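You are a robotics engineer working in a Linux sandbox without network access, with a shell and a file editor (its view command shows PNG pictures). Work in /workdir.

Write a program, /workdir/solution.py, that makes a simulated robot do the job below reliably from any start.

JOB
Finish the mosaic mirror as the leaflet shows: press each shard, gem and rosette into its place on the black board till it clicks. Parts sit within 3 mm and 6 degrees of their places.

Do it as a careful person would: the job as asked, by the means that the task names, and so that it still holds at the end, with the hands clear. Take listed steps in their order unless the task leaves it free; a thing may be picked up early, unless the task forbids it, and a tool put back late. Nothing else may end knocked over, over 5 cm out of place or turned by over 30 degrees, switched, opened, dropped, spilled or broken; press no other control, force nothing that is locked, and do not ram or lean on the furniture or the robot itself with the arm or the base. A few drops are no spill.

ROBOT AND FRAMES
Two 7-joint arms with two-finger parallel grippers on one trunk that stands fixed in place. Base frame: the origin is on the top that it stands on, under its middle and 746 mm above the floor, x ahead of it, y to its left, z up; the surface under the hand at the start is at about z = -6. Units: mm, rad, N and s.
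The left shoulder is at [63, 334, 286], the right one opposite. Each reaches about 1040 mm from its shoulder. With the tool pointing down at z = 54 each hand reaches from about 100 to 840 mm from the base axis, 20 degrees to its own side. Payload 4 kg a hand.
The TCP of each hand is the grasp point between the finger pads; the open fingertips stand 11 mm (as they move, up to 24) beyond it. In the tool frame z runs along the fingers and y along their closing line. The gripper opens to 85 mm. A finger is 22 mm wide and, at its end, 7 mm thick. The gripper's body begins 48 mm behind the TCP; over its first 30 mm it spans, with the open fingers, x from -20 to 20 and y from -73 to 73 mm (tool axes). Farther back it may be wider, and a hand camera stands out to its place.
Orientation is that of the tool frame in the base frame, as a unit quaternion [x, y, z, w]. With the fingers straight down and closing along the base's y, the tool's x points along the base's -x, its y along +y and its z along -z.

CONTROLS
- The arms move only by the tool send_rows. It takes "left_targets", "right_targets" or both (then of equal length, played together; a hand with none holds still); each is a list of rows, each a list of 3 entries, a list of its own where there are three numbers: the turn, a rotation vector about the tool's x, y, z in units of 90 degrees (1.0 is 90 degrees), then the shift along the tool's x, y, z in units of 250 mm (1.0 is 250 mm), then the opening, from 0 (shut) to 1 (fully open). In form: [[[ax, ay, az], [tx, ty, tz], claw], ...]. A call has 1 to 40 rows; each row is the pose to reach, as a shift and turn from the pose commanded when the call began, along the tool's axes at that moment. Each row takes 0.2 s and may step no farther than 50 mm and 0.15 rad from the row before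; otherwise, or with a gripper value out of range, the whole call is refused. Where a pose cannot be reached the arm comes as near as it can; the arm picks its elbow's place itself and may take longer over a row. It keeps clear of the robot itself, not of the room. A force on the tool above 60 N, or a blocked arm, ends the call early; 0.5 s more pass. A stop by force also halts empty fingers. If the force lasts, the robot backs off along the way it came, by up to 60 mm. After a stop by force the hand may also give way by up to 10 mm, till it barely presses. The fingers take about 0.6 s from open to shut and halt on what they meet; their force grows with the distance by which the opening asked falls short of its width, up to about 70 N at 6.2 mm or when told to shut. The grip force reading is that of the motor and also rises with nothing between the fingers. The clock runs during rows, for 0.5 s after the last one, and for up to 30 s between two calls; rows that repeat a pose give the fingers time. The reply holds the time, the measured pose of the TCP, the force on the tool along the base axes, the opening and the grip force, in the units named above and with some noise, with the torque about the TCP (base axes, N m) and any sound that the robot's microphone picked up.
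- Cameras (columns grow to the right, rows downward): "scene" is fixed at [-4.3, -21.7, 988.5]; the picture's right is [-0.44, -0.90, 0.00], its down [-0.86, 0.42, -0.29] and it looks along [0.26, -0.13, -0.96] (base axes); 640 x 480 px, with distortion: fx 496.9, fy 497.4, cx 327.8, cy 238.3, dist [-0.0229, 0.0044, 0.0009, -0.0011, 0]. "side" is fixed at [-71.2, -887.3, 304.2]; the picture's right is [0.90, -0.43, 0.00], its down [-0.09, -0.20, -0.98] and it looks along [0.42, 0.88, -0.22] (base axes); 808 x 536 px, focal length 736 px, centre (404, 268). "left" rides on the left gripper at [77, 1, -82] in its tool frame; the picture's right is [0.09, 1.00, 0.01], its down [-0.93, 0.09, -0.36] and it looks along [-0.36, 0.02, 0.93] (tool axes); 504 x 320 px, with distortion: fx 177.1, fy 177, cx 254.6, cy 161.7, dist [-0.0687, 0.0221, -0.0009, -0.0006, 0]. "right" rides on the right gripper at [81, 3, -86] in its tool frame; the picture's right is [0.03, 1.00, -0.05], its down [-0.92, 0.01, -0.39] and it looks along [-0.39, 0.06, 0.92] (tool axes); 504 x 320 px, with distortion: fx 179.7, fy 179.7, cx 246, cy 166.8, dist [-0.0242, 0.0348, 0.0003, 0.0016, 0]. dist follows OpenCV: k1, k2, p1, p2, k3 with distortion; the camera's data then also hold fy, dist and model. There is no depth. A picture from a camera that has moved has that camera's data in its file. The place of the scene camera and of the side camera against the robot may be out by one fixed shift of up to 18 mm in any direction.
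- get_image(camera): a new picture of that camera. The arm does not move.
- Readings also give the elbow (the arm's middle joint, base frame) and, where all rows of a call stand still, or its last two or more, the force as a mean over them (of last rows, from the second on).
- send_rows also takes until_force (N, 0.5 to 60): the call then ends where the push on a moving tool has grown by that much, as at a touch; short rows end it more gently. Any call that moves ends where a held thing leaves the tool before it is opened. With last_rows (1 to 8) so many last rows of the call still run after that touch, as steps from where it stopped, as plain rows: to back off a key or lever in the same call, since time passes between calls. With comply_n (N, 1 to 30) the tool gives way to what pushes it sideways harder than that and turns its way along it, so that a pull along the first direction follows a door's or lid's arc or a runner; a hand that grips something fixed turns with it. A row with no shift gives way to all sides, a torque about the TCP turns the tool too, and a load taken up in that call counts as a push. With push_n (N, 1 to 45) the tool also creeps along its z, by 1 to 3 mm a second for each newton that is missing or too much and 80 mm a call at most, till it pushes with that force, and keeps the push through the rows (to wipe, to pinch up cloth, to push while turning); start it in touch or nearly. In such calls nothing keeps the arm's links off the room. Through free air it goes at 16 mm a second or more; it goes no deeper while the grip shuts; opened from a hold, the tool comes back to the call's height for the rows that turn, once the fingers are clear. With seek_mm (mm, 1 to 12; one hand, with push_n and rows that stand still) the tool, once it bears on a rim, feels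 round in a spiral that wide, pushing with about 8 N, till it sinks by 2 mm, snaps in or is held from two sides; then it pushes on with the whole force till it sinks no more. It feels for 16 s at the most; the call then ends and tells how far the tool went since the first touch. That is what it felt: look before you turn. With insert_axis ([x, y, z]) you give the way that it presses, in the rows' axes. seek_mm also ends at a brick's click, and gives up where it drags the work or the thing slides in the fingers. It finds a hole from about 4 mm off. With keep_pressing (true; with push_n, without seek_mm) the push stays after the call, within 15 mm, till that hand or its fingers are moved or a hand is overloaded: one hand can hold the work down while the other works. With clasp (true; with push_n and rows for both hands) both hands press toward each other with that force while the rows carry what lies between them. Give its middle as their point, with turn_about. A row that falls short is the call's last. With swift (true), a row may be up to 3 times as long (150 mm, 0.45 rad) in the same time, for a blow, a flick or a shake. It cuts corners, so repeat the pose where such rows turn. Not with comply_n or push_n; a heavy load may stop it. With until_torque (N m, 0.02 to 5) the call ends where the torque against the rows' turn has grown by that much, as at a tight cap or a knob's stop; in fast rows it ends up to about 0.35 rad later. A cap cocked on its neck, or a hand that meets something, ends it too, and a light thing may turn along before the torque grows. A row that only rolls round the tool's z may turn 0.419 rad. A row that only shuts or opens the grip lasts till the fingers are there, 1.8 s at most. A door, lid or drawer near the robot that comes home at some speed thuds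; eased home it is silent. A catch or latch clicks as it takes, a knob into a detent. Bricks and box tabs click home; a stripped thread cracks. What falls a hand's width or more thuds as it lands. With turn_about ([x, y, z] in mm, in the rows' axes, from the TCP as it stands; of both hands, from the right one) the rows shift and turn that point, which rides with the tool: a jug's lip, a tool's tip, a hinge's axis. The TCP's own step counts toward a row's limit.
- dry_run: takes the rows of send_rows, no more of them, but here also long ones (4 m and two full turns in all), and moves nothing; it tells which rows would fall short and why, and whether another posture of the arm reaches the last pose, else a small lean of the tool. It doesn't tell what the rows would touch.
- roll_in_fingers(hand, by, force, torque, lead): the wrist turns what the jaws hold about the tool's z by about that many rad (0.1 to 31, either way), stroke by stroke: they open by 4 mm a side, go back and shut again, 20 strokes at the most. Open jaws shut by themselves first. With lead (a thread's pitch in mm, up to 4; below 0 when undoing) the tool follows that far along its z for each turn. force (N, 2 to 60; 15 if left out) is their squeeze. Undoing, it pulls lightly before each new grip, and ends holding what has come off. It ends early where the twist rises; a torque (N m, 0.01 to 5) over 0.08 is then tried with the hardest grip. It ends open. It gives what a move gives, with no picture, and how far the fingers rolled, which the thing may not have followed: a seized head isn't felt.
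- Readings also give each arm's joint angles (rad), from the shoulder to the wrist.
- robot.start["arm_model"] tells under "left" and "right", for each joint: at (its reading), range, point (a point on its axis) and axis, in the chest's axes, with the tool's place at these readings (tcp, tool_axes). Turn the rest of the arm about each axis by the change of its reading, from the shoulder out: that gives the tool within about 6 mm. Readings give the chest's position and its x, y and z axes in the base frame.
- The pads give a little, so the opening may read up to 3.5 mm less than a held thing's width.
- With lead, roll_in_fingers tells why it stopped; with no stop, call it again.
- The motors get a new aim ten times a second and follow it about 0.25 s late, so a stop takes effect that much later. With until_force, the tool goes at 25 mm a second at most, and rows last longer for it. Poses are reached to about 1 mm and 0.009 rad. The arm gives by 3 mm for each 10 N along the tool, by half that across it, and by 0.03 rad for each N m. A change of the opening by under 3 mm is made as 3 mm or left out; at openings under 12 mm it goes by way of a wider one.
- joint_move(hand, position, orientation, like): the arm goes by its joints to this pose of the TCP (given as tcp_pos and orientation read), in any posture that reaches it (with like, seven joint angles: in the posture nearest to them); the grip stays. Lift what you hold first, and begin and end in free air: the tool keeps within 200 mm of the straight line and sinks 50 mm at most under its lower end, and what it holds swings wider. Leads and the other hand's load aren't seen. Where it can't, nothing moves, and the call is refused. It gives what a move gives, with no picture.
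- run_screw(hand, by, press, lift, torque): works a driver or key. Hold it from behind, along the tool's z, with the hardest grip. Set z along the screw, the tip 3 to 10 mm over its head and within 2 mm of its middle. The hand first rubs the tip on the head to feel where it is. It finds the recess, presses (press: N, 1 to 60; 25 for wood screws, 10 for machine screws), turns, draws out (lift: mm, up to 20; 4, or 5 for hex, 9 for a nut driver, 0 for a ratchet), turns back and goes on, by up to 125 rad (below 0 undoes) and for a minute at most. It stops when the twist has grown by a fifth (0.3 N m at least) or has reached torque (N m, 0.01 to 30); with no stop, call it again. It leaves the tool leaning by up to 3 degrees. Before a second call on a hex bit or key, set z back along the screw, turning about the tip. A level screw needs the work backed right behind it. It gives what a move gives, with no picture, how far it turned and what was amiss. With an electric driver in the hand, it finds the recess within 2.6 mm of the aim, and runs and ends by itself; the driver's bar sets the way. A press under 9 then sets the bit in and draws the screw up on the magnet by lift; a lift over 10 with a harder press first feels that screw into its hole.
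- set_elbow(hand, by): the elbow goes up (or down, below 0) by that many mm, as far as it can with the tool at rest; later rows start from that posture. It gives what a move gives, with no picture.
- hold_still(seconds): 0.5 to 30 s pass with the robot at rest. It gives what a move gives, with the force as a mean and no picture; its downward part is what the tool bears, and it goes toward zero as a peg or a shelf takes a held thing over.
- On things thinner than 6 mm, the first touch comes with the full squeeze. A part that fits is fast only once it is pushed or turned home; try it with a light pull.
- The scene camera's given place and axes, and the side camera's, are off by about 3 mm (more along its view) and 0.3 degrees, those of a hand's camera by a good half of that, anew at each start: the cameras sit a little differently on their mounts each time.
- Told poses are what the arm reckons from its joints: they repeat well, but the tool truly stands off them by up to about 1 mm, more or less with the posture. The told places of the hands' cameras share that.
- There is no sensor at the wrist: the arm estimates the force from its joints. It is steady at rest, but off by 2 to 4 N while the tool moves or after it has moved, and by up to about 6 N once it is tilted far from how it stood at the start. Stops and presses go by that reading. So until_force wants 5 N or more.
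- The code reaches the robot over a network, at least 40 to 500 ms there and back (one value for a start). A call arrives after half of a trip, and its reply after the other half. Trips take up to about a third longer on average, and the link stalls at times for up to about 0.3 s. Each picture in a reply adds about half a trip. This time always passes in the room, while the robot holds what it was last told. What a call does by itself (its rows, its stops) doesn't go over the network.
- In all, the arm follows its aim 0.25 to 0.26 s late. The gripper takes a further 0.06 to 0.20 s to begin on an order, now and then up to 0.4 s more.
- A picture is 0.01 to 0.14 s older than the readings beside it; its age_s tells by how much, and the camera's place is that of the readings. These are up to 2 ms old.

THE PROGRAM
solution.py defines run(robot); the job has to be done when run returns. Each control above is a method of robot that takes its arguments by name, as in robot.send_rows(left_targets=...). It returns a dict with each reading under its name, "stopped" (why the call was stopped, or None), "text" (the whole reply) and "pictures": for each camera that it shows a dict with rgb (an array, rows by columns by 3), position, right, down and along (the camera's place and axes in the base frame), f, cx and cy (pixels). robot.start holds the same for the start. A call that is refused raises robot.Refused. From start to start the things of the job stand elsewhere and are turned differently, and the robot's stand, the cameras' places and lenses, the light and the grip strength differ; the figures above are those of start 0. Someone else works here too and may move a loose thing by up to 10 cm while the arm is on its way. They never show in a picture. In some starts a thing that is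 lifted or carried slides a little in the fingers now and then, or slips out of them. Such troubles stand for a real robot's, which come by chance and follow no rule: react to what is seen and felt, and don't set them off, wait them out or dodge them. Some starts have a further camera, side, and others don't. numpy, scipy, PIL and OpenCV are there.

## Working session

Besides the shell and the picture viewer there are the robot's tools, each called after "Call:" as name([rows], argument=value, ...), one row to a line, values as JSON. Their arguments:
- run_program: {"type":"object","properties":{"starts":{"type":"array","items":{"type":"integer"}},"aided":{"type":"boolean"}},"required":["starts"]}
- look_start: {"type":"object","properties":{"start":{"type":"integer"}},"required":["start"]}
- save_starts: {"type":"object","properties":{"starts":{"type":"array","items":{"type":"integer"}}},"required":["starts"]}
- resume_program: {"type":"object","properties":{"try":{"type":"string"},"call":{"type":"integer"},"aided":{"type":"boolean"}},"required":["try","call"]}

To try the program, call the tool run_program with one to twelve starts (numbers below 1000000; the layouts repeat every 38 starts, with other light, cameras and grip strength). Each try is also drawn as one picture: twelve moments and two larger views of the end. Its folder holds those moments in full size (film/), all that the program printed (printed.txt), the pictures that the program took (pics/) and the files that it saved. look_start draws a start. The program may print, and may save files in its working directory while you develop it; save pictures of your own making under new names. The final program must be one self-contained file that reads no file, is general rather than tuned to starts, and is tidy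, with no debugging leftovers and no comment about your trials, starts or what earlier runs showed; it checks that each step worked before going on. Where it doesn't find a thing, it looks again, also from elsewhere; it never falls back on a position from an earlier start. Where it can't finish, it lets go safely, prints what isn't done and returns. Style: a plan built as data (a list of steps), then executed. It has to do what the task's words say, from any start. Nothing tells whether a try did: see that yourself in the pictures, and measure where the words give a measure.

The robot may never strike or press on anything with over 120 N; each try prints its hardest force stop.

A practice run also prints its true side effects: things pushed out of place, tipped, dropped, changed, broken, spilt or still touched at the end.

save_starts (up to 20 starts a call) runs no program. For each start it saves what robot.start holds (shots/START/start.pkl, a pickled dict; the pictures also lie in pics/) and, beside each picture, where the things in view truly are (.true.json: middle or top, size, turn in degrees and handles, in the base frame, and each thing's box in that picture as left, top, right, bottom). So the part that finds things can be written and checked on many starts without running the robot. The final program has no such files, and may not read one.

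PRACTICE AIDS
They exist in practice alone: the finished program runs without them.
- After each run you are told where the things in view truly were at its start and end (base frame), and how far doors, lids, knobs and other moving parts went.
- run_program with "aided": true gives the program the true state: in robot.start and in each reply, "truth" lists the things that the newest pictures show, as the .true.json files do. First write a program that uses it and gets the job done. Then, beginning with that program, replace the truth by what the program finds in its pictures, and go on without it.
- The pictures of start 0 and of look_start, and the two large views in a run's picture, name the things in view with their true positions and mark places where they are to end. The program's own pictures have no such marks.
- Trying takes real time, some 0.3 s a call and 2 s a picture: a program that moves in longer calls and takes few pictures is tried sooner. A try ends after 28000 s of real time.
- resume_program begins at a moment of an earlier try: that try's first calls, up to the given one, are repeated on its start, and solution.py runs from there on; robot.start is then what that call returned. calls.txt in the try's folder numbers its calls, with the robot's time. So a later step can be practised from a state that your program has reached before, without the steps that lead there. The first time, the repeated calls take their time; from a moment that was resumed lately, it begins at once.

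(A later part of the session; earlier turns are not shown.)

```bash
cd /workdir && cat src/e_room.py src/f_arm.py
```

```text
# ---------------------------------------------------------------- the things around the board

TUB_HEIGHT, CLOTH_HEIGHT = 98.0, 130.0
LEAFLET_WIDTH, LEAFLET_LEAN = 420.0, np.radians(62)


def stepped(image, cells, axis):
    return np.roll(image, -cells, axis)


def edginess(colours, _, axis):
    colours = cv2.blur(colours, (1, 7) if axis else (7, 1))
    return np.tanh(contrast(stepped(colours, 1, axis) - stepped(colours, -1, axis), colours) / 0.08)


def ridginess(colours, _, axis):
    light = np.log(cv2.blur(colours.mean(-1), (1, 7) if axis else (7, 1)) + 10)
    return np.tanh(np.maximum(light - np.maximum(stepped(light, 4, axis), stepped(light, -4, axis)), 0) / 0.1)


def paper_edge(colours, seen, axis):
    blue = np.log(cv2.blur(colours[..., 2], (3, 3)) + 10)
    paper = np.clip((blue - np.percentile(blue[seen], 35) - 0.1) / 0.35, 0, 1)
    return np.tanh(np.maximum(stepped(blue, 2, axis) - stepped(blue, -2, axis), 0) / 0.25) * stepped(paper, 3, axis)


def find_moved_board(views, board, solids):
    """The board, found by its outline around where it was."""
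    grid = Plan2D((-340, -340), (340, 340), 2.0, board.pose)
    _, pose = grid.best_place(views, sides(rectangle(*BOARD_SIZE[:2]) * board.scale), edginess, [0.0],
                              np.radians(np.arange(-60, 60, 1.5)), (-140, -140), (140, 140))
    return Board(pose, board.scale, board.seated).slid(views, solids)


def find_trays(views, board):
    """The poses of the trays' tops."""
    trays = []
    for side in (1, -1):
        grid = Plan2D((-340, -300), (400, 300), 2.0, board.row @ shift(y=side * 330))
        lines = sides(rectangle(*TRAY_SIZE[:2]) * board.scale)
        score, pose = grid.best_place(views, lines, edginess, [TRAY_SIZE[2] * board.scale],
                                      np.radians(np.arange(-25, 25.1, 1)), (-180, -145), (240, 145))
        trays += [pose] * bool(score > 0.4)
    return trays


def find_tubs(views, board):
    """Solids over the laundry tubs, from the rims' corners that are nearest to the board."""
    solids = []
    for mirror in (np.eye(4), np.diag([1, -1, 1, 1])):
        grid = Plan2D((-240, 280), (460, 740), 2.0, board.row @ mirror)
        score, pose = grid.best_place(views, [((15, 0), (240, 0)), ((0, 15), (0, 160))], ridginess, (78, 84, 90, 96),
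                                      np.radians(np.arange(-6, 6.1, 1.5)), (-220, 300), (210, 570))
        pose[2, 3] = board.table
        if score > 0.25:
            solids += [placed(box((-7, -7, -50), (320, 240, TUB_HEIGHT)), pose),
                       placed(box((30, 25, -50), (300, 240, CLOTH_HEIGHT)), pose)]
    return solids


def find_leaflet(views, board):
    """A solid over the leaflet's stand, from the lower edge of the paper."""
    half = LEAFLET_WIDTH / 2
    grid = Plan2D((60, -460), (440, 460), 2.0, board.row)
    _, pose = grid.best_place(views, [((0, -half), (0, half))], paper_edge, [1.0], np.radians(np.arange(-20, 20.1, 1)),
                              (100, -220), (380, 220))
    slope = (-np.sin(LEAFLET_LEAN), 0, np.cos(LEAFLET_LEAN), -3)
    return placed(np.vstack([slope, box((-50, -half - 12, -50), (300, half + 12, 275))]), pose)


@dataclass
class Bench:
    """What is known about the work: the board, the trays, what stands around them, and the parts."""
    POST = [prism(polygon(52, 8), -50, 140), box((0, -36, 80), (80, 36, 135)), box((-250, -40, 0), (35, 40, 1200))]
    board: Board
    shapes: dict = field(default_factory=dict)
    trays: list = field(default_factory=list)
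    fixtures: list = field(default_factory=list)
    loose: list = field(default_factory=list)

    def with_part(self, old, new):
        return replace(self, loose=[new if part is old else part for part in self.loose])

    def survey(self, views):
        """Finds the trays, the tubs and the leaflet. The trays tell how each camera shows grey."""
        self.shapes = self.shapes or {kind: Shape(kind, self.board.scale) for kind in [*HUES, "gem"]}
        self.trays = find_trays(views, self.board)
        self.fixtures = find_tubs(views, self.board) + [find_leaflet(views, self.board)]
        patch = at_height(np.mgrid[-100:101:20, -80:81:20].reshape(2, -1).T, 0)
        points = np.vstack([moved(tray, patch) for tray in self.trays or [self.board.pose]])
        for camera in {view.camera for view in views}:
            colours = np.vstack([view.colours(view.project(points)[None])[0][view.sees(points, self.fixtures)]
                                 for view in views if view.camera is camera])
            if len(colours) > 30:
                camera.grey = np.median((colours + 1) / (colours.mean(1, keepdims=True) + 1), 0)

    def supports(self):
        """The solids that parts may lie on."""
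        tray = prism(rectangle(*TRAY_SIZE[:2]) * self.board.scale, -50, 0)
        table = np.array([(0, 0, 1, -self.board.table)])
        return [table] + [placed(tray, pose) for pose in self.trays] + self.board.solids()

    def solids(self, without=None):
        return self.supports() + [part.solid for part in self.loose if part is not without] + self.fixtures + self.POST

    def level(self, points):
        """The height of the supports under these points."""
        return np.max([np.where(gap_to(solid[:-2], points) <= 0, -solid[-1, 3], self.board.table)
                       for solid in self.supports()[1:]], 0)

    def wanted(self):
        """The shapes of all parts that are not yet in the board."""
        return [shape for shape in self.shapes.values()
                for _ in range(len(shape.seats) - sum(done is shape for done, _ in self.board.seated))]

    def settled(self, shape, pose, nudge):
        """How a part that is about at this pose would come to rest, with its weight nudged to one side."""
        in_hole = shape.pin and tilt_of(pose) < 0.3
        for _ in range(3):
            points = moved(pose, shape.rings[0] if in_hole else shape.skin)
            centre = moved(pose, shape.middle)
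            x, y = (points[:, :2] - centre[:2] - nudge).T
            floor = self.level(np.tile(centre, (len(points), 1)) if in_hole else points)
            drop, *lean = linprog([1, 0, 0], np.column_stack([-np.ones(len(x)), -y, x]), points[:, 2] - floor,
                                  bounds=[(None, None), (-0.3, 0.3), (-0.3, 0.3)]).x
            pose = shift(*centre) @ shift(z=drop) @ turn(*lean) @ shift(*-centre) @ pose
            if length(lean) < 0.02:
                break
        return pose

    def views_of(self, views, shape, pose, share=0.6):
        return [view for view in views if view.sees(moved(pose, shape.skin), self.fixtures).mean() > share]

    def refit(self, views, shape, pose, reaches=(4, 2.5)):
        """Fits a loose part to the views, in each of the ways in which it could rest there."""
        views = sorted(self.views_of(views, shape, pose), key=lambda view: length(view.eye - pose[:3, 3]))[:4]
        if not views:
            return Sighting(shape, pose)

        def fit(start, give, reaches=(2.5, 1.5, 1)):
            return fit_part(views, shape, start, (20, 20, 12 * give, give, give, 0.05 if shape.pin else 0.5), reaches)

        rough = fit(pose, 0.01, reaches).pose
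        uneven = np.ptp(self.level(moved(rough, shape.skin))) > 2
        rests, options = [], []
        for nudge in 7 * SPOKES[::4] if uneven else [np.zeros(2)]:
            rest = self.settled(shape, rough, nudge)
            if not any(shape.alike(rest, other, 5, 0.08) for other in rests):
                rests.append(rest)
                rest = self.settled(shape, fit(rest, 0.002).pose, nudge) if uneven else rest
                options.append(fit(rest, 0.01 if tilt_of(rest) > 0.02 else 1e-4))
                options[-1].score -= 0.04 * (tilt_of(rest) > 0.02)
        if 0.3 < max(option.score for option in options) < 0.65:
            options.append(fit(fit(rough, 0.1, reaches).pose, 0.1))
            options[-1].score -= 0.2
        best = max(options, key=lambda option: option.score)
        best.score -= 0.3 * np.median([colour_miss(shape.kind, view, outline_in(view, shape, best.pose)) for view in views])
        return best

    def inspect(self, views, part):
        """Fits a part to close views, also turned by quarters, and tells whether it is still there."""
        shape, best = part.shape, self.refit(views, part.shape, part.pose, (7, 4, 2.5))
        if shape.pin:
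            best.pose = best.pose @ turn(z=petal_angle(views, best))
        elif shape.radius < 36:
            turns = [shift(*shape.middle) @ turn(z=k * np.pi / 2) @ shift(*-shape.middle) for k in (1, 2, 3)]
            best = max([best] + [self.refit(views, shape, best.pose @ quarter) for quarter in turns
                                 if not shape.alike(quarter, np.eye(4), 1, 0.1)], key=lambda option: option.score)
        if best.score > 0.45:
            part.pose, part.score = best.pose, best.score
        return best.score > 0.45

    def guesses(self, views, shapes):
        """Shapes and poses that may explain the blobs in the views: a few for each place."""
        found = []
        for view in views:
            for hull in blobs(view, self.board.table + 16, self.fixtures):
                place = view.on_level(hull.mean(0), self.board.table + 18)[0]
                if any(gap_to(solid, place) < 0 for solid in self.board.mosaic()):
                    continue
                for shape in shapes:
                    unlike = colour_miss(shape.kind, view, hull)
                    if unlike < 1.2:
                        found += [(miss + unlike, shape, pose)
                                  for miss, pose in matches(view, hull, shape, shift(z=self.level(place)))]
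        kept = []
        for _, shape, pose in sorted(found, key=lambda entry: entry[0]):
            near = [(other, at) for other, at in kept if length(at[:2, 3] - pose[:2, 3]) < 18]
            if len(near) < 6 and not any(other is shape and shape.alike(at, pose, 5, 0.3) for other, at in near):
                kept.append((shape, pose))
        return kept

    def locate(self, views):
        """Finds the loose parts anew. Those that were known and are out of these views are kept."""
        wanted = self.wanted()
        sightings = [self.refit(views, part.shape, part.pose) if self.views_of(views, part.shape, part.pose, 0.9)
                     else Sighting(part.shape, part.pose, min(part.score, 0.55)) for part in self.loose]
        sightings += [self.refit(views, shape, pose) for shape, pose in self.guesses(views, set(wanted))]
        places = []
        for sighting in sorted(sightings, key=lambda s: -s.score):
            if sighting.score > 0.4:
                place = next((place for place in places if gap_to(sighting.solid, place[0].middle) < 6), None)
                places.append([sighting]) if place is None else place.append(sighting)
        table = [[next((s for s in place if s.shape is shape), None) for shape in wanted] for place in places]
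        scores = np.reshape([[s.score - 0.35 if s else 0 for s in row] for row in table], (len(places), len(wanted)))
        self.loose = [table[i][j] for i, j in zip(*linear_sum_assignment(scores, maximize=True)) if table[i][j]]


# ---------------------------------------------------------------- the arms

DOWN = turn(y=np.pi)
WRIST = (0.0, 0.0, -309.5)
NEAREST_WRIST, FARTHEST_WRIST, MOST_LEAN = 252.0, 718.0, 0.95
PARK_BEARING, HARDEST_PUSH = 0.7, 52.0


class Setback(Exception):
    """A step did not work out; it may be tried again."""


def between(start, end, step=45.0):
    """Poses from just after the start to the end, near enough together to be rows."""
    motion = untwist(inverse(start) @ end)
    count = int(max(1, np.ceil(length(motion[:3]) / step), np.ceil(length(motion[3:]) / 0.14)))
    return [start @ twist(motion * k / count) for k in range(1, count + 1)]


def through(poses, step=45.0):
    return [pose for a, b in zip(poses, poses[1:]) for pose in between(a, b, step)]


def surface_points(low, high, spacing):
    axes = [np.linspace(a, b, int(np.ceil((b - a) / spacing)) + 1) for a, b in zip(low, high)]
    points = np.array(list(itertools.product(*axes)))
    return points[np.sum(np.isclose(points, low) | np.isclose(points, high), 1) >= 2]


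class Arm:
    """One arm with its gripper and its camera."""

    def __init__(self, robot, side):
        self.robot, self.side = robot, side
        start, model = robot.start, robot.start["arm_model"][side]
        chest = pose_of(np.transpose(start["chest axes"]), start["chest position"])
        self.rest, self.limits = np.array(model["at"]), np.transpose(model["range"])
        self.pivots, self.axes = moved(chest, model["point"]), np.array(model["axis"]) @ chest[:3, :3].T
        self.rest_tool = chest @ pose_of(np.transpose(model["tool_axes"]), model["tcp"])
        self.shoulder = np.array([*self.pivots[0, :2], self.pivots[1, 2]])
        self.outward = np.sign(self.shoulder[1])
        self.read(start)
        self.aim, self.opening = self.tool, FULL_OPENING
        self.camera = Camera((3, 3, 3, 0.004, 0.004, 0.004))
        self.lens = View(start["pictures"][side], self.camera)
        self.bracket = inverse(self.tool) @ self.lens.told
        self.hulls = {}
        self.clicked = self.parked = False
        self.column = placed(prism(polygon(52, 12), -50, 335), shift(*self.shoulder[:2]))

    def read(self, reply):
        value = lambda name: np.array(reply[f"{self.side}_{name}"], float)
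        self.tool = pose_of(Rotation.from_quat(value("orientation")).as_matrix(), value("tcp_pos"))
        self.joints, self.force, self.width = value("joint angles"), value("contact_force"), float(value("grip_width"))

    # -- kinematics

    def forward(self, joints):
        """The tool's pose, and the joints' places and axes."""
        chain, pivots, axes = np.eye(4), np.zeros((7, 3)), np.zeros((7, 3))
        for k, angle in enumerate(joints - self.rest):
            pivots[k], axes[k] = moved(chain, self.pivots[k]), chain[:3, :3] @ self.axes[k]
            step = turn(*self.axes[k] * angle)
            step[:3, 3] = self.pivots[k] - step[:3, :3] @ self.pivots[k]
            chain = chain @ step
        return chain @ self.rest_tool, pivots, axes

    def joints_along(self, joints, poses):
        """The joint angles after following these poses with the least motion, or None if the arm can't."""
        low, high = self.limits[0] + 0.02, self.limits[1] - 0.02
        for pose in poses:
            before = joints
            for _ in range(8):
                tool, pivots, axes = self.forward(joints)
                spin = cv2.Rodrigues(pose[:3, :3] @ tool[:3, :3].T)[0][:, 0]
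                miss = np.concatenate([(pose[:3, 3] - tool[:3, 3]) / 300, spin])
                if length(miss) < 0.004:
                    break
                slopes = np.hstack([np.cross(axes, tool[:3, 3] - pivots) / 300, axes])
                joints = np.clip(joints + slopes @ np.linalg.solve(slopes.T @ slopes + 1e-4 * np.eye(6), miss), low, high)
            else:
                return None
            if np.abs(joints - before).max() > 0.6:
                return None
        return joints

    def strain(self, tools):
        """How awkward these poses are: 0 for an easy one, infinite for one out of range."""
        wrists = tools[..., :3, :3] @ WRIST + tools[..., :3, 3] - self.shoulder
        reach, lean = length(wrists), np.arccos(np.clip(-tools[..., 2, 2], -1, 1))
        spin = wrapped(np.arctan2(tools[..., 0, 1], -tools[..., 1, 1]) - np.arctan2(wrists[..., 1], wrists[..., 0]))
        strain = 2 * lean + 0.1 * np.abs(spin) + np.maximum(np.abs(spin) - 2.2, 0) * 3
        strain += np.maximum(285 - reach, 0) / 30 + np.maximum(reach - 660, 0) / 40
        return np.where((reach > NEAREST_WRIST) & (reach < FARTHEST_WRIST) & (lean < MOST_LEAN + 0.05), strain, np.inf)

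    def stance(self, tool):
        """A pose as the arm sees it: the wrist's bearing and distance, and the tool's height, lean and spin."""
        wrist = moved(tool, WRIST) - self.shoulder
        bearing = np.arctan2(wrist[1], wrist[0])
        upright = turn(z=-bearing) @ tool @ turn(x=np.pi)
        lean = unit(np.cross((0, 0, 1), upright[:3, 2])) * tilt_of(upright)
        return np.array([bearing, length(wrist[:2]), tool[2, 3], lean[0], lean[1], yaw_of(turn(*-lean) @ upright)])

    def from_stance(self, stance):
        bearing, distance, height, lean_x, lean_y, spin = stance
        wrist = shift(*self.shoulder) @ turn(z=bearing) @ shift(distance)
        tool = wrist @ turn(lean_x, lean_y) @ turn(z=spin) @ turn(x=np.pi) @ shift(z=-WRIST[2])
        return shift(z=height - tool[2, 3]) @ tool

    def above(self, point, height, spin):
        """The upright pose at this height over a point, or as near to that as is easy for the arm."""
        away = point[:2] - self.shoulder[:2]
        rise = height - WRIST[2] - self.shoulder[2]
        distance = np.clip(length(away), 270 if height < 150 else 215, np.sqrt(690 ** 2 - rise ** 2))
        return self.from_stance([np.arctan2(away[1], away[0]), distance, height, 0, 0, spin])

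    def sweeps(self, start, end):
        """Ways to swing round the shoulder from one pose to another: one for each sense of the tool's spin."""
        a, b = self.stance(start), self.stance(end)
        for extra in (0, -2 * np.pi * np.sign(b[5] - a[5])):
            change = b - a + (0, 0, 0, 0, 0, extra)
            if abs(change[5]) > 6.0:
                continue
            fine = [self.from_stance(a + change * k / 8) for k in range(9)]
            steps = np.array([untwist(inverse(p) @ q) for p, q in zip(fine, fine[1:])])
            count = int(8 * max(length(steps[:, :3]).max() / 44, length(steps[:, 3:]).max() / 0.135)) + 1
            yield [self.from_stance(a + change * k / count) for k in range(1, count + 1)]

    def hull(self, opening):
        """Points on the hand, in the tool's frame: those of the fingertips, and those of all that is behind them."""
        opening = round(opening)
        if opening not in self.hulls:
            boxes = gripper_boxes(opening)
            tips = np.vstack([surface_points(*boxes[k], 5.5) for k in (0, 1, 3, 4)])
            rest = [surface_points(*boxes[k], 22) for k in (2, 5, 6, 7)]
            rest.append(moved(self.bracket, surface_points((-14, -14, -27), (14, 14, 2), 30)))
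            rest.append(surface_points((30, -46, -185), (80, 46, -145), 48))
            rest += [at_height(polygon(40 if z > -150 else 46, 10), z) for z in range(-75, -360, -40)]
            self.hulls[opening] = tips, np.vstack(rest)
        return self.hulls[opening]

    def clearance(self, tools, opening, solids, load=np.zeros((0, 3))):
        """For each of these poses, the least room between the solids and the hand with its load."""
        tips, rest = self.hull(opening)
        points = np.vstack([load, tips, rest])
        spare = np.where(np.arange(len(points)) < len(points) - len(rest), 0.0, 4.0)
        tools = np.reshape(tools, (-1, 4, 4))
        world = (points @ tools[:, :3, :3].transpose(0, 2, 1) + tools[:, None, :3, 3]).astype(np.float32)
        return np.min(gap_to_any(solids, world) - spare, axis=1)

    def routes(self, start, joints, goal, solids, opening, load=np.zeros((0, 3))):
        """Free ways from one pose to another, the lowest first, each with the joint angles at its end."""
        ends = self.clearance([start, goal], opening, solids, load).min(initial=4.0)
        low = min(start[2, 3], goal[2, 3])
        for height in low + np.array([0, 15, 35, 70, 130, 220]):
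            first, last = (shift(z=max(height - pose[2, 3], 0)) @ pose for pose in (start, goal))
            for sweep in self.sweeps(first, last):
                poses = through([start, first, first, *sweep, last, goal])
                fine = np.array(through([start, *poses], 16))
                from_ends = np.minimum(length(fine[:, :3, 3] - start[:3, 3]), length(fine[:, :3, 3] - goal[:3, 3]))
                if np.all(self.clearance(fine, opening, solids, load) > np.minimum(ends - 1 + from_ends / 25, 7)):
                    after = self.joints_along(joints, poses)
                    if after is not None:
                        yield poses, after

    def travel(self, goal, solids, opening=None, load=np.zeros((0, 3))):
        widest = max(self.width, opening or 0)
        for poses, _ in itertools.islice(self.routes(self.aim, self.joints, goal, solids, widest, load), 6):
            if self.can_follow(poses):
                return self.follow(poses, opening)
        raise Setback(f"the {self.side} arm finds no way")

    def solids(self):
        """Boxes round the arm's links and hand, as it stands."""
        _, pivots, _ = self.forward(self.joints)
        ends = [(*self.shoulder[:2], -20), self.shoulder, pivots[3], moved(self.tool, WRIST)]
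        solids = [placed(box((-46, -75, -356), (100, 75, 25)), self.tool)]
        for a, b in zip(np.array(ends), ends[1:]):
            z = unit(b - a)
            x = unit(np.cross(z, (0.6, 0.8, 0.01)))
            solids.append(placed(prism(polygon(48, 12), -30, length(b - a) + 45), pose_of(np.array([x, np.cross(z, x), z]).T, a)))
        return solids

    # -- motion

    def rows(self, poses, opening):
        """Rows for the poses. Each rotation vector carries on from the one before, also past half a turn."""
        rows, last = [], np.zeros(3)
        for pose in poses:
            motion = untwist(inverse(self.aim) @ pose)
            last = min((motion[3:] + k * 2 * np.pi * unit(motion[3:]) for k in (0, -1)), key=lambda v: length(v - last))
            rows.append([(last / (np.pi / 2)).tolist(), (motion[:3] / 250).tolist(), float(np.clip(opening / FULL_OPENING, 0, 1))])
        return {f"{self.side}_targets": rows}

    def can_follow(self, *legs):
        """Asks the robot whether it reaches all the poses of these legs, one after the other."""
        some = [leg[k] for leg in legs for k in np.unique(np.linspace(len(leg) - 1, 0, 40 // len(legs)).round().astype(int))]
        try:
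            return "every row is in reach" in self.robot.dry_run(**self.rows(some, self.opening))["text"]
        except self.robot.Refused:
            return False

    def play(self, poses, opening=None, **options):
        """Sends one call of rows and gives back why it stopped early, if it did."""
        self.opening, self.parked = self.opening if opening is None else opening, False
        reply = self.robot.send_rows(**self.rows(poses, self.opening), **options)
        self.read(reply)
        self.clicked |= any(sound in str(reply.get("heard")) for sound in ("snap", "click"))
        trouble = reply["stopped"] or ("out of reach" if "out of reach" in reply["text"] else None)
        self.aim = self.tool if trouble else poses[-1]
        return trouble

    def follow(self, poses, opening=None, rest=1):
        poses = poses + poses[-1:] * rest
        for first in range(0, len(poses), 40):
            trouble = self.play(poses[first:first + 40], opening)
            if trouble:
                raise Setback(f"the {self.side} arm did not get there: {trouble}")

    def go(self, pose, opening=None, step=20.0, rest=1):
        self.follow(between(self.aim, pose, step), opening, rest)

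    def feel(self, pose, force, opening=None):
        """Moves slowly toward a pose and tells whether it met something on the way."""
        trouble = self.play(between(self.aim, pose, 4.0), opening, until_force=force)
        if trouble == "out of reach":
            raise Setback(f"the {self.side} arm cannot reach")
        return trouble is not None

    def seek(self):
        """Feels round for the seat that the held part has just missed."""
        self.play([self.aim] * 2, push_n=12, seek_mm=4, insert_axis=(-self.aim[2, :3]).tolist())

    def press(self, idle):
        """Pushes straight down, harder and harder, till something clicks, then eases off. Idle is the reading in free air."""
        for _ in range(10):
            push = self.force - idle
            if self.clicked or push[2] > HARDEST_PUSH - 2:
                break
            deeper = shift(*np.clip(push[:2] / 8, -1.5, 1.5), -min((HARDEST_PUSH - push[2]) / 3, 8))
            if self.play(between(self.aim, deeper @ self.aim, 3.0) + [deeper @ self.aim]):
                break
        self.go(self.tool, step=8.0)

    def tug(self):
        """Pulls lightly and tells whether what the fingers hold is fast."""
        start, before = self.aim, self.tool[2, 3]
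        self.go(shift(z=3) @ start, rest=2)
        fast = self.tool[2, 3] - before < 1.7
        self.go(start)
        return fast

    def park(self, solids):
        """Goes up and out of the other arm's and the scene camera's way, with the elbow straight over the shoulder."""
        if not self.parked:
            pose = self.from_stance([self.outward * PARK_BEARING, 262, 450, 0, 0, 0])
            self.travel(pose, solids, FULL_OPENING)
            if abs(wrapped(self.joints[2])) > 0.25:
                like = [-PARK_BEARING, -0.12, 0, self.joints[3], 0, self.joints[5], 0]
                self.read(self.robot.joint_move(hand=self.side, position=pose[:3, 3].tolist(), like=like,
                                                orientation=Rotation.from_matrix(pose[:3, :3]).as_quat().tolist()))
            self.parked = True

    def grip(self, opening):
        self.follow([self.aim], opening, rest=0)

    def look(self):
        picture = self.robot.get_image(camera=self.side)["pictures"][self.side]
        return View(picture, self.camera, [placed(box(*b), self.tool) for b in gripper_boxes(min(self.width, FULL_OPENING))])

    def would_see(self, tool, opening, points):
        """Which of the points the camera would have in view with the tool at this pose."""
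        self.lens.told = tool @ self.bracket
        return self.lens.sees(points, [placed(box(*b), tool) for b in gripper_boxes(opening)], border=8)
```

```bash
cd /workdir && cat src/g_plan.py; cat rep.py
```

```text
# ---------------------------------------------------------------- choosing how to move a part

CARRY_HEIGHT = 42.0
RELEASE_GAP = 3.5
DETOUR_COST = 5.0


@dataclass(order=True)
class Move:
    """A way to bring a part to a goal pose: "fit" it there, "lay" it down there, or "drag" it there."""
    cost: float
    action: str = field(compare=False)
    arm: Arm = field(compare=False)
    part: Sighting = field(compare=False)
    grip: np.ndarray = field(compare=False)
    goal: np.ndarray = field(compare=False)
    opening: float = field(compare=False, default=0.0)

    @property
    def pick(self):
        return self.part.pose @ self.grip

    @property
    def place(self):
        return self.goal @ self.grip

    @property
    def load(self):
        return moved(inverse(self.grip), self.part.shape.skin)


def grips(shape):
    """Poses of the tool in the part's frame at which the pads hold its sides, and what each costs."""
    pad = np.array([(x, 0, tip_depth(shape.width) - z) for x in np.linspace(-11, 11, 12) for z in range(30)])
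    if shape.pin:
        yaws, slides, heights = np.arange(PETALS) * 2 * np.pi / PETALS, [0.0], [3.0]
    else:
        flats = [shape.outline[side * shape.outline[:, 1] > shape.width / 2 - 1, 0] for side in (1, -1)]
        ends = max(map(min, flats)) + 6, min(map(max, flats)) - 6
        yaws, slides = (0, np.pi), np.unique(np.clip(shape.middle[0] + np.arange(-21, 22, 7), *ends))
        heights = [3.0, (RIM_HEIGHT if shape.kind == "gem" else MIRROR_HEIGHT) * shape.scale + 1.7]
    poses, costs = [], []
    for yaw, lean, slide, height in itertools.product(yaws, np.linspace(-MOST_LEAN, MOST_LEAN, 11), slides, heights):
        tool = turn(z=yaw) @ DOWN @ turn(y=lean)
        tool[2, 3] = height - moved(tool, pad)[:, 2].min()
        points = moved(tool, pad)
        tool[:2, 3] = (slide, 0) - points[points[:, 2] < shape.wall, :2].mean(0)
        poses.append(tool)
        costs.append(abs(slide - shape.middle[0]) / 10 + height / 10 + 4 * lean ** 2)
    return np.array(poses), np.array(costs)


class Planner:
    def __init__(self, bench, arms):
        self.bench, self.arms = bench, arms

    def obstacles(self, without=None):
        return self.bench.solids(without) + [arm.column for arm in self.arms]

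    def hover(self, tool, load):
        """The pose, drawn back between the fingers' planes, at which the load clears all parts."""
        up = (0, 0, 1) - tool[2, 1] * tool[:3, 1]
        rise = max(self.bench.board.table + CARRY_HEIGHT - moved(tool, load)[:, 2].min(), 24)
        return shift(*up * rise / up[2]) @ tool

    def pick_opening(self, move):
        """The opening with which the fingers get down beside the part, and a cost for how tight it is there."""
        solids, width = self.obstacles(move.part), move.part.shape.width
        way = between(self.hover(move.pick, move.load), move.pick, 8.0)
        if move.arm.clearance(move.pick, width, solids)[0] > 1.0:
            for gap, cost in ((7.0, 0.0), (4.5, 1.0), (2.5, 3.0)):
                room = move.arm.clearance(way, width + 2 * gap, solids).min()
                if room > 1.8:
                    return width + 2 * gap, cost + max(4 - room, 0) / 2
        return None, np.inf

    def free_spots(self, part, seat):
        """Level places with room all round for the part, handy for an arm that reaches its seat, with their costs."""
        bench, radius = self.bench, part.shape.radius
        points = at_height(np.mgrid[110:540:20, -460:461:20].reshape(2, -1).T, 0)
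        points[:, 2] = bench.level(points)
        around = at_height(np.vstack([SPOKES[::2] * k for k in (0.3, 0.65, 1.0)]), 0)
        level = np.abs(bench.level(points[:, None] + (radius + 4) * around) - points[:, 2:]).max(1) < 0.5
        room = gap_to_any(self.obstacles(part), points[:, None] + max(radius + 5, 42) * around + (0, 0, 6)).min(1)
        points = points[level & (room > 2) & (gap_to(bench.board.solids()[0], points) > 10)]
        wrists = np.vstack([points, seat[:3, 3]])[:, :2]
        unease = np.array([np.maximum(np.abs(length(wrists - arm.shoulder[:2]) - 480) - 180, 0) / 20 for arm in self.arms])
        costs = np.min(unease[:, :-1] + 3 * unease[:, -1:], 0) + length(points - seat[:3, 3]) / 300
        spots = []
        for k in np.argsort(costs):
            if len(spots) < 5 and all(length(points[k] - other) > 70 for _, other in spots):
                spots.append((costs[k] - costs.min(), points[k]))
        return spots

    def carries(self, part, goals):
        """The ways to carry a part to one of the goals, given as (cost, action, pose), the cheapest first."""
        poses, costs = grips(part.shape)
        places = np.array([pose for _, _, pose in goals])[:, None] @ poses
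        lean = np.arccos(-poses[:, 2, 2].clip(-1, 1))
        extra = np.array([cost + 12 * lean ** 2 * (action == "fit") for cost, action, _ in goals])
        table = np.array([costs + extra + arm.strain(part.pose @ poses) + arm.strain(places) for arm in self.arms])
        solids, picks, waiting = self.obstacles(part), {}, []
        for a, g, k in zip(*np.unravel_index(np.argsort(table, None)[:np.isfinite(table).sum()], table.shape)):
            while waiting and waiting[0].cost <= table[a, g, k]:
                yield heapq.heappop(waiting)
            move = Move(table[a, g, k], goals[g][1], self.arms[a], part, poses[k], goals[g][2])
            if (a, k) not in picks:
                picks[a, k] = self.pick_opening(move)
            opening, cost = picks[a, k]
            if opening and all(move.arm.clearance(move.place, part.shape.width + 2 * gap, solids)[0] > 1.0
                               for gap in (0, RELEASE_GAP)):
                heapq.heappush(waiting, replace(move, cost=move.cost + cost, opening=opening))
        yield from sorted(waiting)

    def touches(self, part, action, goal):
        """The ways to rest the shut fingertips on a part's middle and go with it to a goal, the cheapest first."""
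        facing = part.solid[part.solid[:, 2] > 0.1]
        top = part.middle + (0, 0, np.min(-(facing[:, :3] @ part.middle + facing[:, 3]) / facing[:, 2]))
        moves, solids = [], self.obstacles(part)
        for arm, yaw, lean in itertools.product(self.arms, np.arange(12) * np.pi / 6, (0, 0.3, 0.55, 0.8)):
            tool = shift(*top) @ turn(z=yaw) @ DOWN @ turn(y=lean) @ shift(11.0 * (lean > 0), 0, -tip_depth(0))
            move = Move(0.0, action, arm, part, inverse(part.pose) @ tool, goal)
            moves.append(replace(move, cost=arm.strain(move.pick) + arm.strain(move.place)))
        return (move for move in sorted(moves)
                if move.cost < np.inf and move.arm.clearance([move.pick, move.place], 0, solids).min() > 1.0)

    def drags(self, part, detour):
        """The ways to drag a part that the fingers can't get round to where they can."""
        poses, costs = grips(part.shape)
        solids, skin, goals = self.obstacles(part), moved(part.pose, part.shape.skin), []
        for distance, direction in itertools.product((20, 40, 65, 95), SPOKES[::2]):
            way = skin + at_height(np.linspace(0, distance, 8)[:, None, None] * direction, 2.0)
            gaps, there = gap_to_any(solids, way).min(1), replace(part, pose=shift(*distance * direction) @ part.pose)
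            if gaps.min() < min(gaps[0], 1.0) - 0.5 or there.middle[0] < 60:
                continue
            sunk = abs(self.bench.settled(part.shape, there.pose, 6 * direction)[2, 3] - there.pose[2, 3])
            after = Planner(self.bench.with_part(part, there), self.arms)
            table = np.array([costs + arm.strain(there.pose @ poses) for arm in self.arms])
            ease = min(table[a, k] + after.pick_opening(Move(0.0, "lay", self.arms[a], there, poses[k], there.pose))[1]
                       for a, k in zip(*np.unravel_index(np.argsort(table, None)[:6], table.shape)))
            goals.append((ease + distance / 40 + sunk / 4, there.pose))
        yield from sorted(replace(move, cost=detour + cost + move.cost / 2)
                          for cost, goal in sorted(goals, key=lambda entry: entry[0])[:8] if cost < np.inf
                          for move in itertools.islice(self.touches(part, "drag", goal), 4))

    def moves(self, parts, seat, detours):
        """The ways to bring one of these parts nearer to the seat, the best first. What lies in the way goes first.

        Each detour that was taken before makes another one dearer.
        """
        cell = placed(parts[0].shape.solid, seat)
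        in_the_way = [part for part in self.bench.loose if gap_to(cell[:-2], moved(part.pose, part.shape.skin)).min() < 3]
        detour, dearer = DETOUR_COST * (1 + detours), []
        for part in sorted(in_the_way or parts, key=lambda part: length(part.middle - seat[:3, 3])):
            goals = [(0.0, "fit", seat @ symmetry) for symmetry in part.shape.symmetries if part in parts]
            if not (goals and part.shape.pin):
                goals += [(detour + cost, "lay", shift(*spot) @ shift(z=part.shape.pin) @ turn(z=k * np.pi / 4))
                          for cost, spot in self.free_spots(part, seat) for k in range(8)]
            carries = itertools.islice(self.carries(part, goals), 40)
            for move in carries:
                if move.cost > detour:
                    dearer.append(itertools.chain([move], carries))
                    break
                yield move
            if not (part.shape.pin and tilt_of(part.pose) < 0.3):
                dearer.append(self.drags(part, detour))
        yield from heapq.merge(*dearer)

    def legs(self, move):
        """The whole way of a move, from where the arm stands, or None if there is none."""
        arm = move.arm
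        over_part, over_goal = self.hover(move.pick, move.load), self.hover(move.place, move.load)
        for there, joints in itertools.islice(arm.routes(arm.aim, arm.joints, over_part, self.obstacles(), move.opening), 1):
            down = between(over_part, move.pick)
            if move.action in ("drag", "press"):
                return [there, down + between(move.pick, move.place)]
            for across, _ in arm.routes(over_part, joints, over_goal, self.obstacles(move.part), move.opening, move.load):
                return [there + down, across + between(over_goal, move.place)]
        return None
def rep(fn,*pairs):
    s=open(fn).read()
    for a,b in zip(pairs[::2],pairs[1::2]):
        assert s.count(a)==1,(fn,s.count(a),a)
        s=s.replace(a,b)
    open(fn,'w').write(s)
```

```bash
cd /workdir && cat src/h_job.py; cat dbg.py tr.py
```

```text
# ---------------------------------------------------------------- the job

LEAFLET = [("teal", "pink", "yellow", "blue"), ("red", "green", "purple", "orange"), ("gem",) * 2, ("rosette",) * 4]

# Places to look from: along and across the row of trays, the height, and the tool's spin toward the outside.
BOARD_STATIONS = [(0, 0, 190, 0.0), (0, 40, 90, -1.6), (0, 0, 80, 0.0), (0, -40, 90, 1.6)]
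TRAY_STATIONS = [(40, 420, 280, -1.2), (70, 310, 200, 1.2), (-70, 300, 220, -0.4)]
MORE_STATIONS = [(-150, 480, 220, 0.0), (130, 330, 170, -1.5), (110, 100, 170, 1.5), (-60, 120, 170, -1.0), (0, 0, 150, 1.2)]


class Job:
    def __init__(self, robot):
        self.robot = robot
        self.arms = [Arm(robot, side) for side in ("left", "right")]
        self.scene = Camera((12, 12, 12, 0.005, 0.005, 0.005))
        self.bench = None

    @property
    def planner(self):
        return Planner(self.bench, self.arms)

    def obstacles(self):
        unknown = [box((-999, -999, -99), (999, 999, 275))]
        return self.planner.obstacles() if self.bench else Bench.POST + unknown

    def park(self, but=None):
        for arm in self.arms:
            if arm is not but:
                arm.park(self.obstacles())

    # -- looking

    def scene_view(self):
        picture = self.robot.get_image(camera="scene")["pictures"]["scene"]
        return View(picture, self.scene, [solid for arm in self.arms for solid in arm.solids()])

    def tour(self, arm, stations):
        """Views from those of the stations that the arm can get to."""
        self.park(but=arm)
        views = []
        for x, y, height, spin in stations:
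            point = moved(self.bench.board.row, (x, y * arm.outward, 0))
            with suppress(Setback):
                arm.travel(arm.above(point, height, spin * arm.outward), self.obstacles(), FULL_OPENING)
                views.append(arm.look())
        return views

    def touch_board(self, arm):
        """The height of the board's face, as the fingertips feel it."""
        spots = moved(self.bench.board.sized, at_height(rectangle(224, 116), 0))
        start = min((arm.above(spot, spot[2] + tip_depth(0) + 10, 0) for spot in spots),
                    key=lambda pose: abs(length(pose[:2, 3] - arm.shoulder[:2]) - 420))
        arm.travel(shift(z=20) @ start, self.obstacles(), 0)
        arm.go(start, rest=0)
        met, height = arm.feel(shift(z=-22) @ start, 6), arm.tool[2, 3] - tip_depth(0)
        arm.go(shift(z=30) @ start, rest=0)
        if not met:
            raise Setback("the board was not felt")
        return height

    def get_bearings(self):
        """Finds the board, and with it how each camera truly sits."""
        self.clear_away()
        cameras = [arm.camera for arm in self.arms]
        for camera in [self.scene, *cameras]:
            camera.mount[:] = 0
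        scene = self.scene_view()
        rough = Board.search(scene).fitted([scene], (3, 2, 1.5), leeway=(30, 30, 1, 0.2, 0.05))
        self.bench = bench = Bench(rough)
        wide, close, heights = [], [], []
        for arm in self.arms:
            wide += self.tour(arm, TRAY_STATIONS)
            views = self.tour(arm, BOARD_STATIONS)
            board = bench.board.fitted(views[:1], (8, 6, 4, 2)).right_way_round(views[:1])
            bench.board = board.fitted(views, (6, 3, 2, 1.5), cameras=[arm.camera])
            if len(views) < 3 or min(bench.board.agreement([view]) for view in views) < 0.6:
                raise Setback("the board is not where it seemed to be")
            heights.append(self.touch_board(arm))
            wide, close = wide + views[:1], close + views
        self.park()
        scene = self.scene_view()
        if np.ptp(heights) > 2 or rough.agreement([scene]) < 0.4 or length((rough.slid([scene]).pose - rough.pose)[:3, 3]) > 2:
            raise Setback("the board has moved")
        bench.board.pose[2, 3] = np.mean(heights)
        bench.board = bench.board.fitted(close, (4, 2, 1.5), leeway=(9, 9, 0.01, 0.1, 0.05), cameras=cameras)
        self.scene.mount[:3] = (bench.board.pose - rough.pose)[:3, 3] @ scene.told[:3, :3]
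        bench.board.fitted([scene], (4, 2, 1.5), leeway=[1e-4] * 5, cameras=[self.scene])
        bench.survey([scene, *wide])
        bench.locate([scene, *wide])

    def track_board(self, views, solids=()):
        """Brings the board's pose up to date, and gives how far it has moved."""
        before = self.bench.board
        board = before.slid(views, solids)
        if board.agreement(views, solids) < 0.6:
            more = [] if any(view.camera is self.scene for view in views) else [self.scene_view()]
            board = find_moved_board(views + more, before, solids).slid(views, solids)
            if board.agreement(views, solids) < 0.5:
                raise Setback("the board is not in sight")
        self.bench.board = board
        return length(moved(board.sized, Board.HOLES) - moved(before.sized, Board.HOLES)).max()

    def look_around(self):
        """Finds everything anew, from more places if a part is missing."""
        views = []
        for stations in (BOARD_STATIONS[:1] + TRAY_STATIONS[::-1], MORE_STATIONS):
            views += [view for arm in sorted(self.arms, key=lambda arm: arm.parked) for view in self.tour(arm, stations)]
            self.park()
            scene = self.scene_view()
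            self.track_board([scene, *views])
            self.bench.survey([scene, *views])
            self.bench.locate([scene, *views])
            if len(self.bench.loose) == len(self.bench.wanted()):
                return

    def inspect(self, move):
        """Looks at a part from one side and then from where the fingers go down."""
        arm, over = move.arm, self.planner.hover(move.pick, move.load)
        opening, views = move.part.shape.width + 14, []
        for aside in sorted((shift(z=35) @ over @ shift(y=y) for y in (50, -50)), key=lambda p: length((p - arm.aim)[:3, 3])):
            if not views:
                with suppress(Setback):
                    arm.travel(aside, self.obstacles(), opening)
                    views.append(arm.look())
        arm.travel(over, self.obstacles(), move.opening)
        views.append(arm.look())
        if not self.bench.inspect(views, move.part):
            raise Setback(f"the {move.part.shape.kind} part is not where it was")

    # -- handling

    def choose(self, moves):
        """The first of the moves that the robot can carry out."""
        for move in moves:
            if self.planner.legs(move):
                self.park(but=move.arm)
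                if move.arm.can_follow(*self.planner.legs(move)):
                    return move
        raise Setback("there is no way to take the part")

    def approach(self, offer):
        """Chooses a move from what is offered and looks closely, till the choice holds for what is seen there."""
        move = self.choose(offer())
        for _ in range(4):
            seen, over = move, self.planner.hover(move.pick, move.load)
            self.inspect(seen)
            same = (m for m in itertools.islice(offer(), 4) if m.arm is seen.arm and m.part is seen.part
                    and length(untwist(inverse(over) @ m.pick)[3:]) < 0.3)
            move = self.choose(itertools.chain(same, offer()))
            if move.arm is seen.arm and move.part is seen.part:
                break
        return move

    def take(self, move):
        arm, shape = move.arm, move.part.shape
        over = self.planner.hover(move.pick, move.load)
        arm.travel(over, self.obstacles(), move.opening)
        if arm.feel(move.pick, 9) and length((arm.tool - move.pick)[:3, 3]) > 2:
            raise Setback("the fingers met something on their way down")
        arm.grip(0)
        if abs(arm.width - shape.width) > 3.5:
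            arm.grip(move.opening)
            raise Setback("the fingers did not close on the part's sides")
        arm.go(over, step=15.0)

    def aim_at_seat(self, move, seat, sure):
        """Holds the part over its seat, sees how both truly lie, and corrects the move."""
        arm, shape, planner = move.arm, move.part.shape, self.planner
        for _ in range(3):
            move.goal = self.bench.board.pose @ seat
            over = planner.hover(move.place, move.load)
            arm.travel(over, planner.obstacles(move.part), load=move.load)
            view, expected = arm.look(), arm.tool @ inverse(move.grip)
            held = fit_part([view], shape, expected, (2, 0.3, 0.03, 1e-3, 1e-3, 0.003), axes=level_axes(arm.tool))
            if not sure or held.score < 0.65 or length((held.pose - expected)[:3, 3]) > 2.5:
                held = max(held, fit_part([view], shape, held.pose, (5, 0.3, 1, 1e-3, 0.1, 0.01), (8, 6, 4, 3, 2, 1.5, 1),
                                          axes=level_axes(arm.tool)), key=lambda option: option.score)
            print("held", round(held.score, 2), untwist(inverse(expected) @ held.pose) * [1, 1, 1, 57, 57, 57])  # DBG
            if held.score < 0.4 or arm.width < shape.width - 5:
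                raise Setback("the part has slipped")
            move.grip = inverse(held.pose) @ arm.tool
            self.track_board([view], [held.solid] + [part.solid for part in self.bench.loose if part is not move.part])
            move.goal = self.bench.board.pose @ seat
            change = untwist(inverse(over) @ planner.hover(move.place, move.load))
            if length(change[:3]) < 10 and length(change[3:]) < 0.15:
                return

    def let_go(self, move):
        move.arm.grip(move.part.shape.width + 2 * RELEASE_GAP)
        move.arm.go(shift(z=35) @ move.arm.aim)

    def insert(self, move):
        """Takes the part to its seat and presses it in. Tells whether it is fast there."""
        arm, seat = move.arm, inverse(self.bench.board.pose) @ move.goal
        self.take(move)
        arm.clicked = False
        for attempt in range(3):
            self.aim_at_seat(move, seat, sure=not attempt)
            arm.go(shift(z=8 + move.part.shape.pin) @ move.place, step=10.0)
            idle = arm.force
            arm.feel(shift(z=-8) @ move.place, 6)
            print("contact", untwist(inverse(move.goal) @ arm.tool @ inverse(move.grip))[:3], arm.clicked)  # DBG
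            if not arm.clicked and arm.tool[2, 3] - move.place[2, 3] > 2.8:
                arm.seek()
                print("sought", untwist(inverse(move.goal) @ arm.tool @ inverse(move.grip))[:3], arm.clicked)  # DBG
            arm.press(idle)
            if arm.clicked or arm.tug():
                self.let_go(move)
                return True
        self.let_go(move)
        move.part.pose = move.goal
        return self.press_from_above(self.choose(self.planner.touches(move.part, "press", move.goal)))

    def touch(self, move):
        """Rests the shut fingertips on the part, and gives the force that was read in free air."""
        arm = move.arm
        arm.travel(shift(z=10) @ move.pick, self.obstacles(), 0)
        idle = arm.force
        if not arm.feel(shift(z=-8) @ move.pick, 5):
            raise Setback("the part was not felt")
        return idle

    def press_from_above(self, move):
        move.arm.press(self.touch(move))
        move.arm.go(shift(z=30) @ move.arm.aim)
        if not move.arm.clicked:
            raise Setback("the part does not click")
        return True

    def lay_down(self, move):
        """Puts the part where it can be taken better."""
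        arm = move.arm
        self.take(move)
        arm.travel(self.planner.hover(move.place, move.load), self.planner.obstacles(move.part), load=move.load)
        arm.feel(shift(z=-6) @ move.place, 6)
        self.let_go(move)
        move.part.pose = move.goal
        return False

    def drag(self, move):
        arm = move.arm
        self.touch(move)
        start = shift(z=-2.5) @ arm.aim
        arm.follow(through([arm.aim, start, start, move.place @ inverse(move.pick) @ start], 8.0))
        arm.go(shift(z=30) @ arm.aim)
        move.part.pose = move.goal
        return False

    def fit(self, kind, number):
        """Brings a part of this kind into its seat with this number, by a detour if need be."""
        bench, shape = self.bench, self.bench.shapes[kind]
        actions = {"fit": self.insert, "lay": self.lay_down, "drag": self.drag}
        for detours in range(5):
            parts = [part for part in bench.loose if part.shape is shape]
            if not parts:
                raise Setback(f"no {kind} part is in sight")
            move = self.approach(lambda: self.planner.moves(parts, bench.board.pose @ shape.seats[number], detours))
            print("==", kind, move.action, move.arm.side, move.part.middle, f"s{move.part.score:.2f} tilt{tilt_of(move.part.pose):.2f} lean{np.arccos(-move.grip[2, 2]):.2f} c{move.cost:.1f}")  # DBG
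            if actions[move.action](move):
                seated = fit_part([move.arm.look()], shape, move.goal, (1, 1, 0.1, 1e-3, 1e-3, 0.02), solids=bench.board.mosaic())
                print("seated", round(seated.score, 2), untwist(inverse(move.goal) @ seated.pose)[[0, 1, 5]] * [1, 1, 57])  # DBG
                if seated.score < 0.3:
                    raise Setback("the part is not in its seat")
                bench.loose.remove(move.part)
                bench.board.seated.append((shape, shape.seats[number]))
                return
        raise Setback("the part can't be brought to its seat")

    # -- the plan

    def free_hands(self):
        """Sets down whatever a hand still holds, and lifts the hands off the work."""
        for arm in self.arms:
            with suppress(Setback):
                if arm.opening == 0 and arm.width > 8:
                    arm.feel(shift(z=-120) @ arm.aim, 6)
                    arm.grip(arm.width + 2 * RELEASE_GAP)
                if arm.aim[2, 3] < 90:
                    arm.go(shift(z=95 - arm.aim[2, 3]) @ arm.aim)

    def clear_away(self):
        self.free_hands()
        for arm in self.arms:
            with suppress(Setback):
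                arm.park(self.obstacles())
        self.park()

    def carry_out(self, step):
        """Tries a step several times, with a fresh look after each setback. Tells whether it worked."""
        for attempt in range(step.tries):
            try:
                if attempt and step.looks_again:
                    self.look_around()
                step.action(self, *step.arguments)
                return True
            except (Setback, self.robot.Refused) as trouble:
                print(f"{step.name}: {trouble}")
                self.free_hands()
        return False


@dataclass
class Step:
    name: str
    action: object
    arguments: tuple = ()
    tries: int = 4
    looks_again: bool = False


def build_plan():
    plan = [Step("find the board and the parts", Job.get_bearings)]
    for kinds in LEAFLET:
        for k, kind in enumerate(kinds):
            number = kinds[:k].count(kind)
            name = f"the {kind} shard" if kind in SHARDS else f"{kind} {number + 1}"
            plan.append(Step(f"press in {name}", Job.fit, (kind, number), tries=8, looks_again=True))
    return plan + [Step("move the hands clear", Job.clear_away)]


def run(robot):
    job, plan = Job(robot), build_plan()
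    for k, step in enumerate(plan):
        if not job.carry_out(step):
            with suppress(Setback, robot.Refused):
                job.clear_away()
            print("Not done:", "; ".join(step.name for step in plan[k:]))
            return
    print("The mosaic mirror is finished.")
from lib import *
import pickle
np.set_printoptions(precision=2,suppress=True,linewidth=170)
def crop(view,sights,size=240,centre=None,half=None):
    s=sights[0] if sights else None
    if centre is None:
        u=view.project(moved(s.pose,s.shape.vertices)); centre=(u.min(0)+u.max(0))/2; half=np.ptp(u,axis=0).max()*.65+4
    k=size/2/half
    M=np.array([[k,0,size/2-k*centre[0]],[0,k,size/2-k*centre[1]]])
    im=cv2.warpAffine(np.clip(view.rgb,0,255).astype(np.uint8)[:,:,::-1].copy(),M,(size,size),flags=cv2.INTER_CUBIC)
    for s in sights:
        f=lambda X:((view.project(moved(s.pose,X))-centre)*k+size/2)
        h=cv2.convexHull(f(s.shape.vertices).astype(np.float32))
        cv2.polylines(im,[np.round(h*16).astype(np.int32)],True,(255,255,0),1,cv2.LINE_AA,4)
        for a,b in s.shape.creases(moved(inverse(s.pose),view.eye)):
            cv2.polylines(im,[np.round(f(np.array([a,b]))*16).astype(np.int32)],False,(0,0,0),1,cv2.LINE_AA,4)
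    return im
def label(im,t,y=12): cv2.putText(im,t,(2,y),0,.42,(0,0,0),3); cv2.putText(im,t,(2,y),0,.42,(255,255,255),1); return im
def sheet(ims,cols,fn='v/o.png'):
    ims=list(ims)
    while len(ims)%cols: ims.append(ims[0]*0)
    cv2.imwrite(fn,np.vstack([np.hstack(ims[i:i+cols]) for i in range(0,len(ims),cols)]))
def tool_of(r,h): return pose_of(Rotation.from_quat(r[h+'_orientation']).as_matrix(),r[h+'_tcp_pos'])
def kind_of(t):
    w=t['name'].split()
    return w[0] if w[-1]=='shard' else w[-1] if w[-1] in('gem','rosette') else None
def true_pose(t,shape):
    seat=shape.seats[0].copy(); seat[:3,3]=0
    v=moved(seat,shape.vertices); c=(v.min(0)+v.max(0))/2
    if shape.pin: c[2]=(15*shape.scale-shape.pin)/2
    return shift(*t['centre'])@turn(z=np.radians(t['yaw']))@shift(*-c)@seat
def true_board(T):
    b=[t for t in T if 'board' in t['name']][0]; s=b['size'][0]/306
    return Board(shift(*b['centre'])@turn(z=np.radians(b['yaw']))@shift(0,-11.65*s,4.7*s),s)
import glob
def mkview(d):
    v=View.__new__(View); v.__dict__.update(d); v.rgb=v.rgb.astype(np.float32)
    if 'mount' in d: v.camera=CAMS.setdefault(tuple(d['mount']),Camera(None,d['mount']))
    return v
CAMS={}
def survey(s):
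    f=sorted(glob.glob(f'runs/00[89]_start{s}/log.pkl'))[-1]
    L,b,T=pickle.load(open(f,'rb'))
    return [mkview(d) for t,d in L],Board(b['pose'],b['scale'])
def bgr(v,size=None):
    im=np.clip(v.rgb,0,255).astype(np.uint8)[:,:,::-1].copy()
    return cv2.resize(im,size,interpolation=cv2.INTER_AREA) if size else im
SURV=[0,2,5,6,7,10,11,17,18,37]
def draw_solid(im,v,solid,col,k=1,zmin=None):
    from scipy.spatial import HalfspaceIntersection
    from scipy.optimize import linprog
    if zmin is not None: solid=np.vstack([solid,(0,0,-1,zmin)])
    c=linprog([0,0,0,-1],A_ub=np.column_stack([solid[:,:3],np.ones(len(solid))]),b_ub=-solid[:,3],bounds=(None,None)).x[:3]
    P=HalfspaceIntersection(solid,c).intersections; on=np.abs(P@solid[:,:3].T+solid[:,3])<1e-4
    for i in range(len(P)):
        for j in range(i):
            if (on[i]&on[j]).sum()>=2:
                u=v.project(np.linspace(P[i],P[j],12))*k
                if np.abs(u).max()<3000: cv2.polylines(im,[np.round(u*16).astype(np.int32)],False,col,1,cv2.LINE_AA,4)
import glob,json,pickle
def truth(s):
    T={}
    for f in glob.glob(f'shots/{s}/pics/*.true.json'):
        for t in json.load(open(f))['things']:
            T[(t['name'],tuple(t.get('centre',t.get('top',[]))))]=t
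    return list(T.values())
def start(s): return pickle.load(open(f'shots/{s}/start.pkl','rb'))
```

```bash
cd /workdir && grep -n "level_axes" src/*; ls runs | tail -5; ls runs/011_start3; cat runs/011_start3/log.txt; sed -n 60,80p runs/011_start3/calls.txt | cut -c1-200
```

```text
src/h_job.py:176:            held = fit_part([view], shape, expected, (2, 0.3, 0.03, 1e-3, 1e-3, 0.003), axes=level_axes(arm.tool))
src/h_job.py:179:                                          axes=level_axes(arm.tool)), key=lambda option: option.score)
009_start37
009_start7
010_start3
011_start3
011_start6
calls.pkl
calls.txt
film
film.png
log.txt
pics
printed.txt
solution.py
[72] press in the teal shard: the teal part is not where it was
[110] == teal fit right [ 283.1 -445.7   20.2] s0.93 tilt0.00 lean0.00 c1.7
[118] cpu 27 s
60 126.3 s send_rows
61 127.7 s send_rows
62 128.2 s dry_run
63 134.3 s send_rows
64 136.5 s joint_move
65 137.0 s get_image
66 148.4 s dry_run
67 148.9 s dry_run
68 152.8 s send_rows
69 153.3 s get_image
70 153.9 s dry_run
71 156.2 s send_rows
72 156.7 s get_image
73 158.7 s send_rows
74 159.1 s dry_run
75 163.7 s send_rows
76 164.1 s get_image
77 164.8 s dry_run
78 168.6 s send_rows
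79 169.0 s get_image
80 169.6 s dry_run
```

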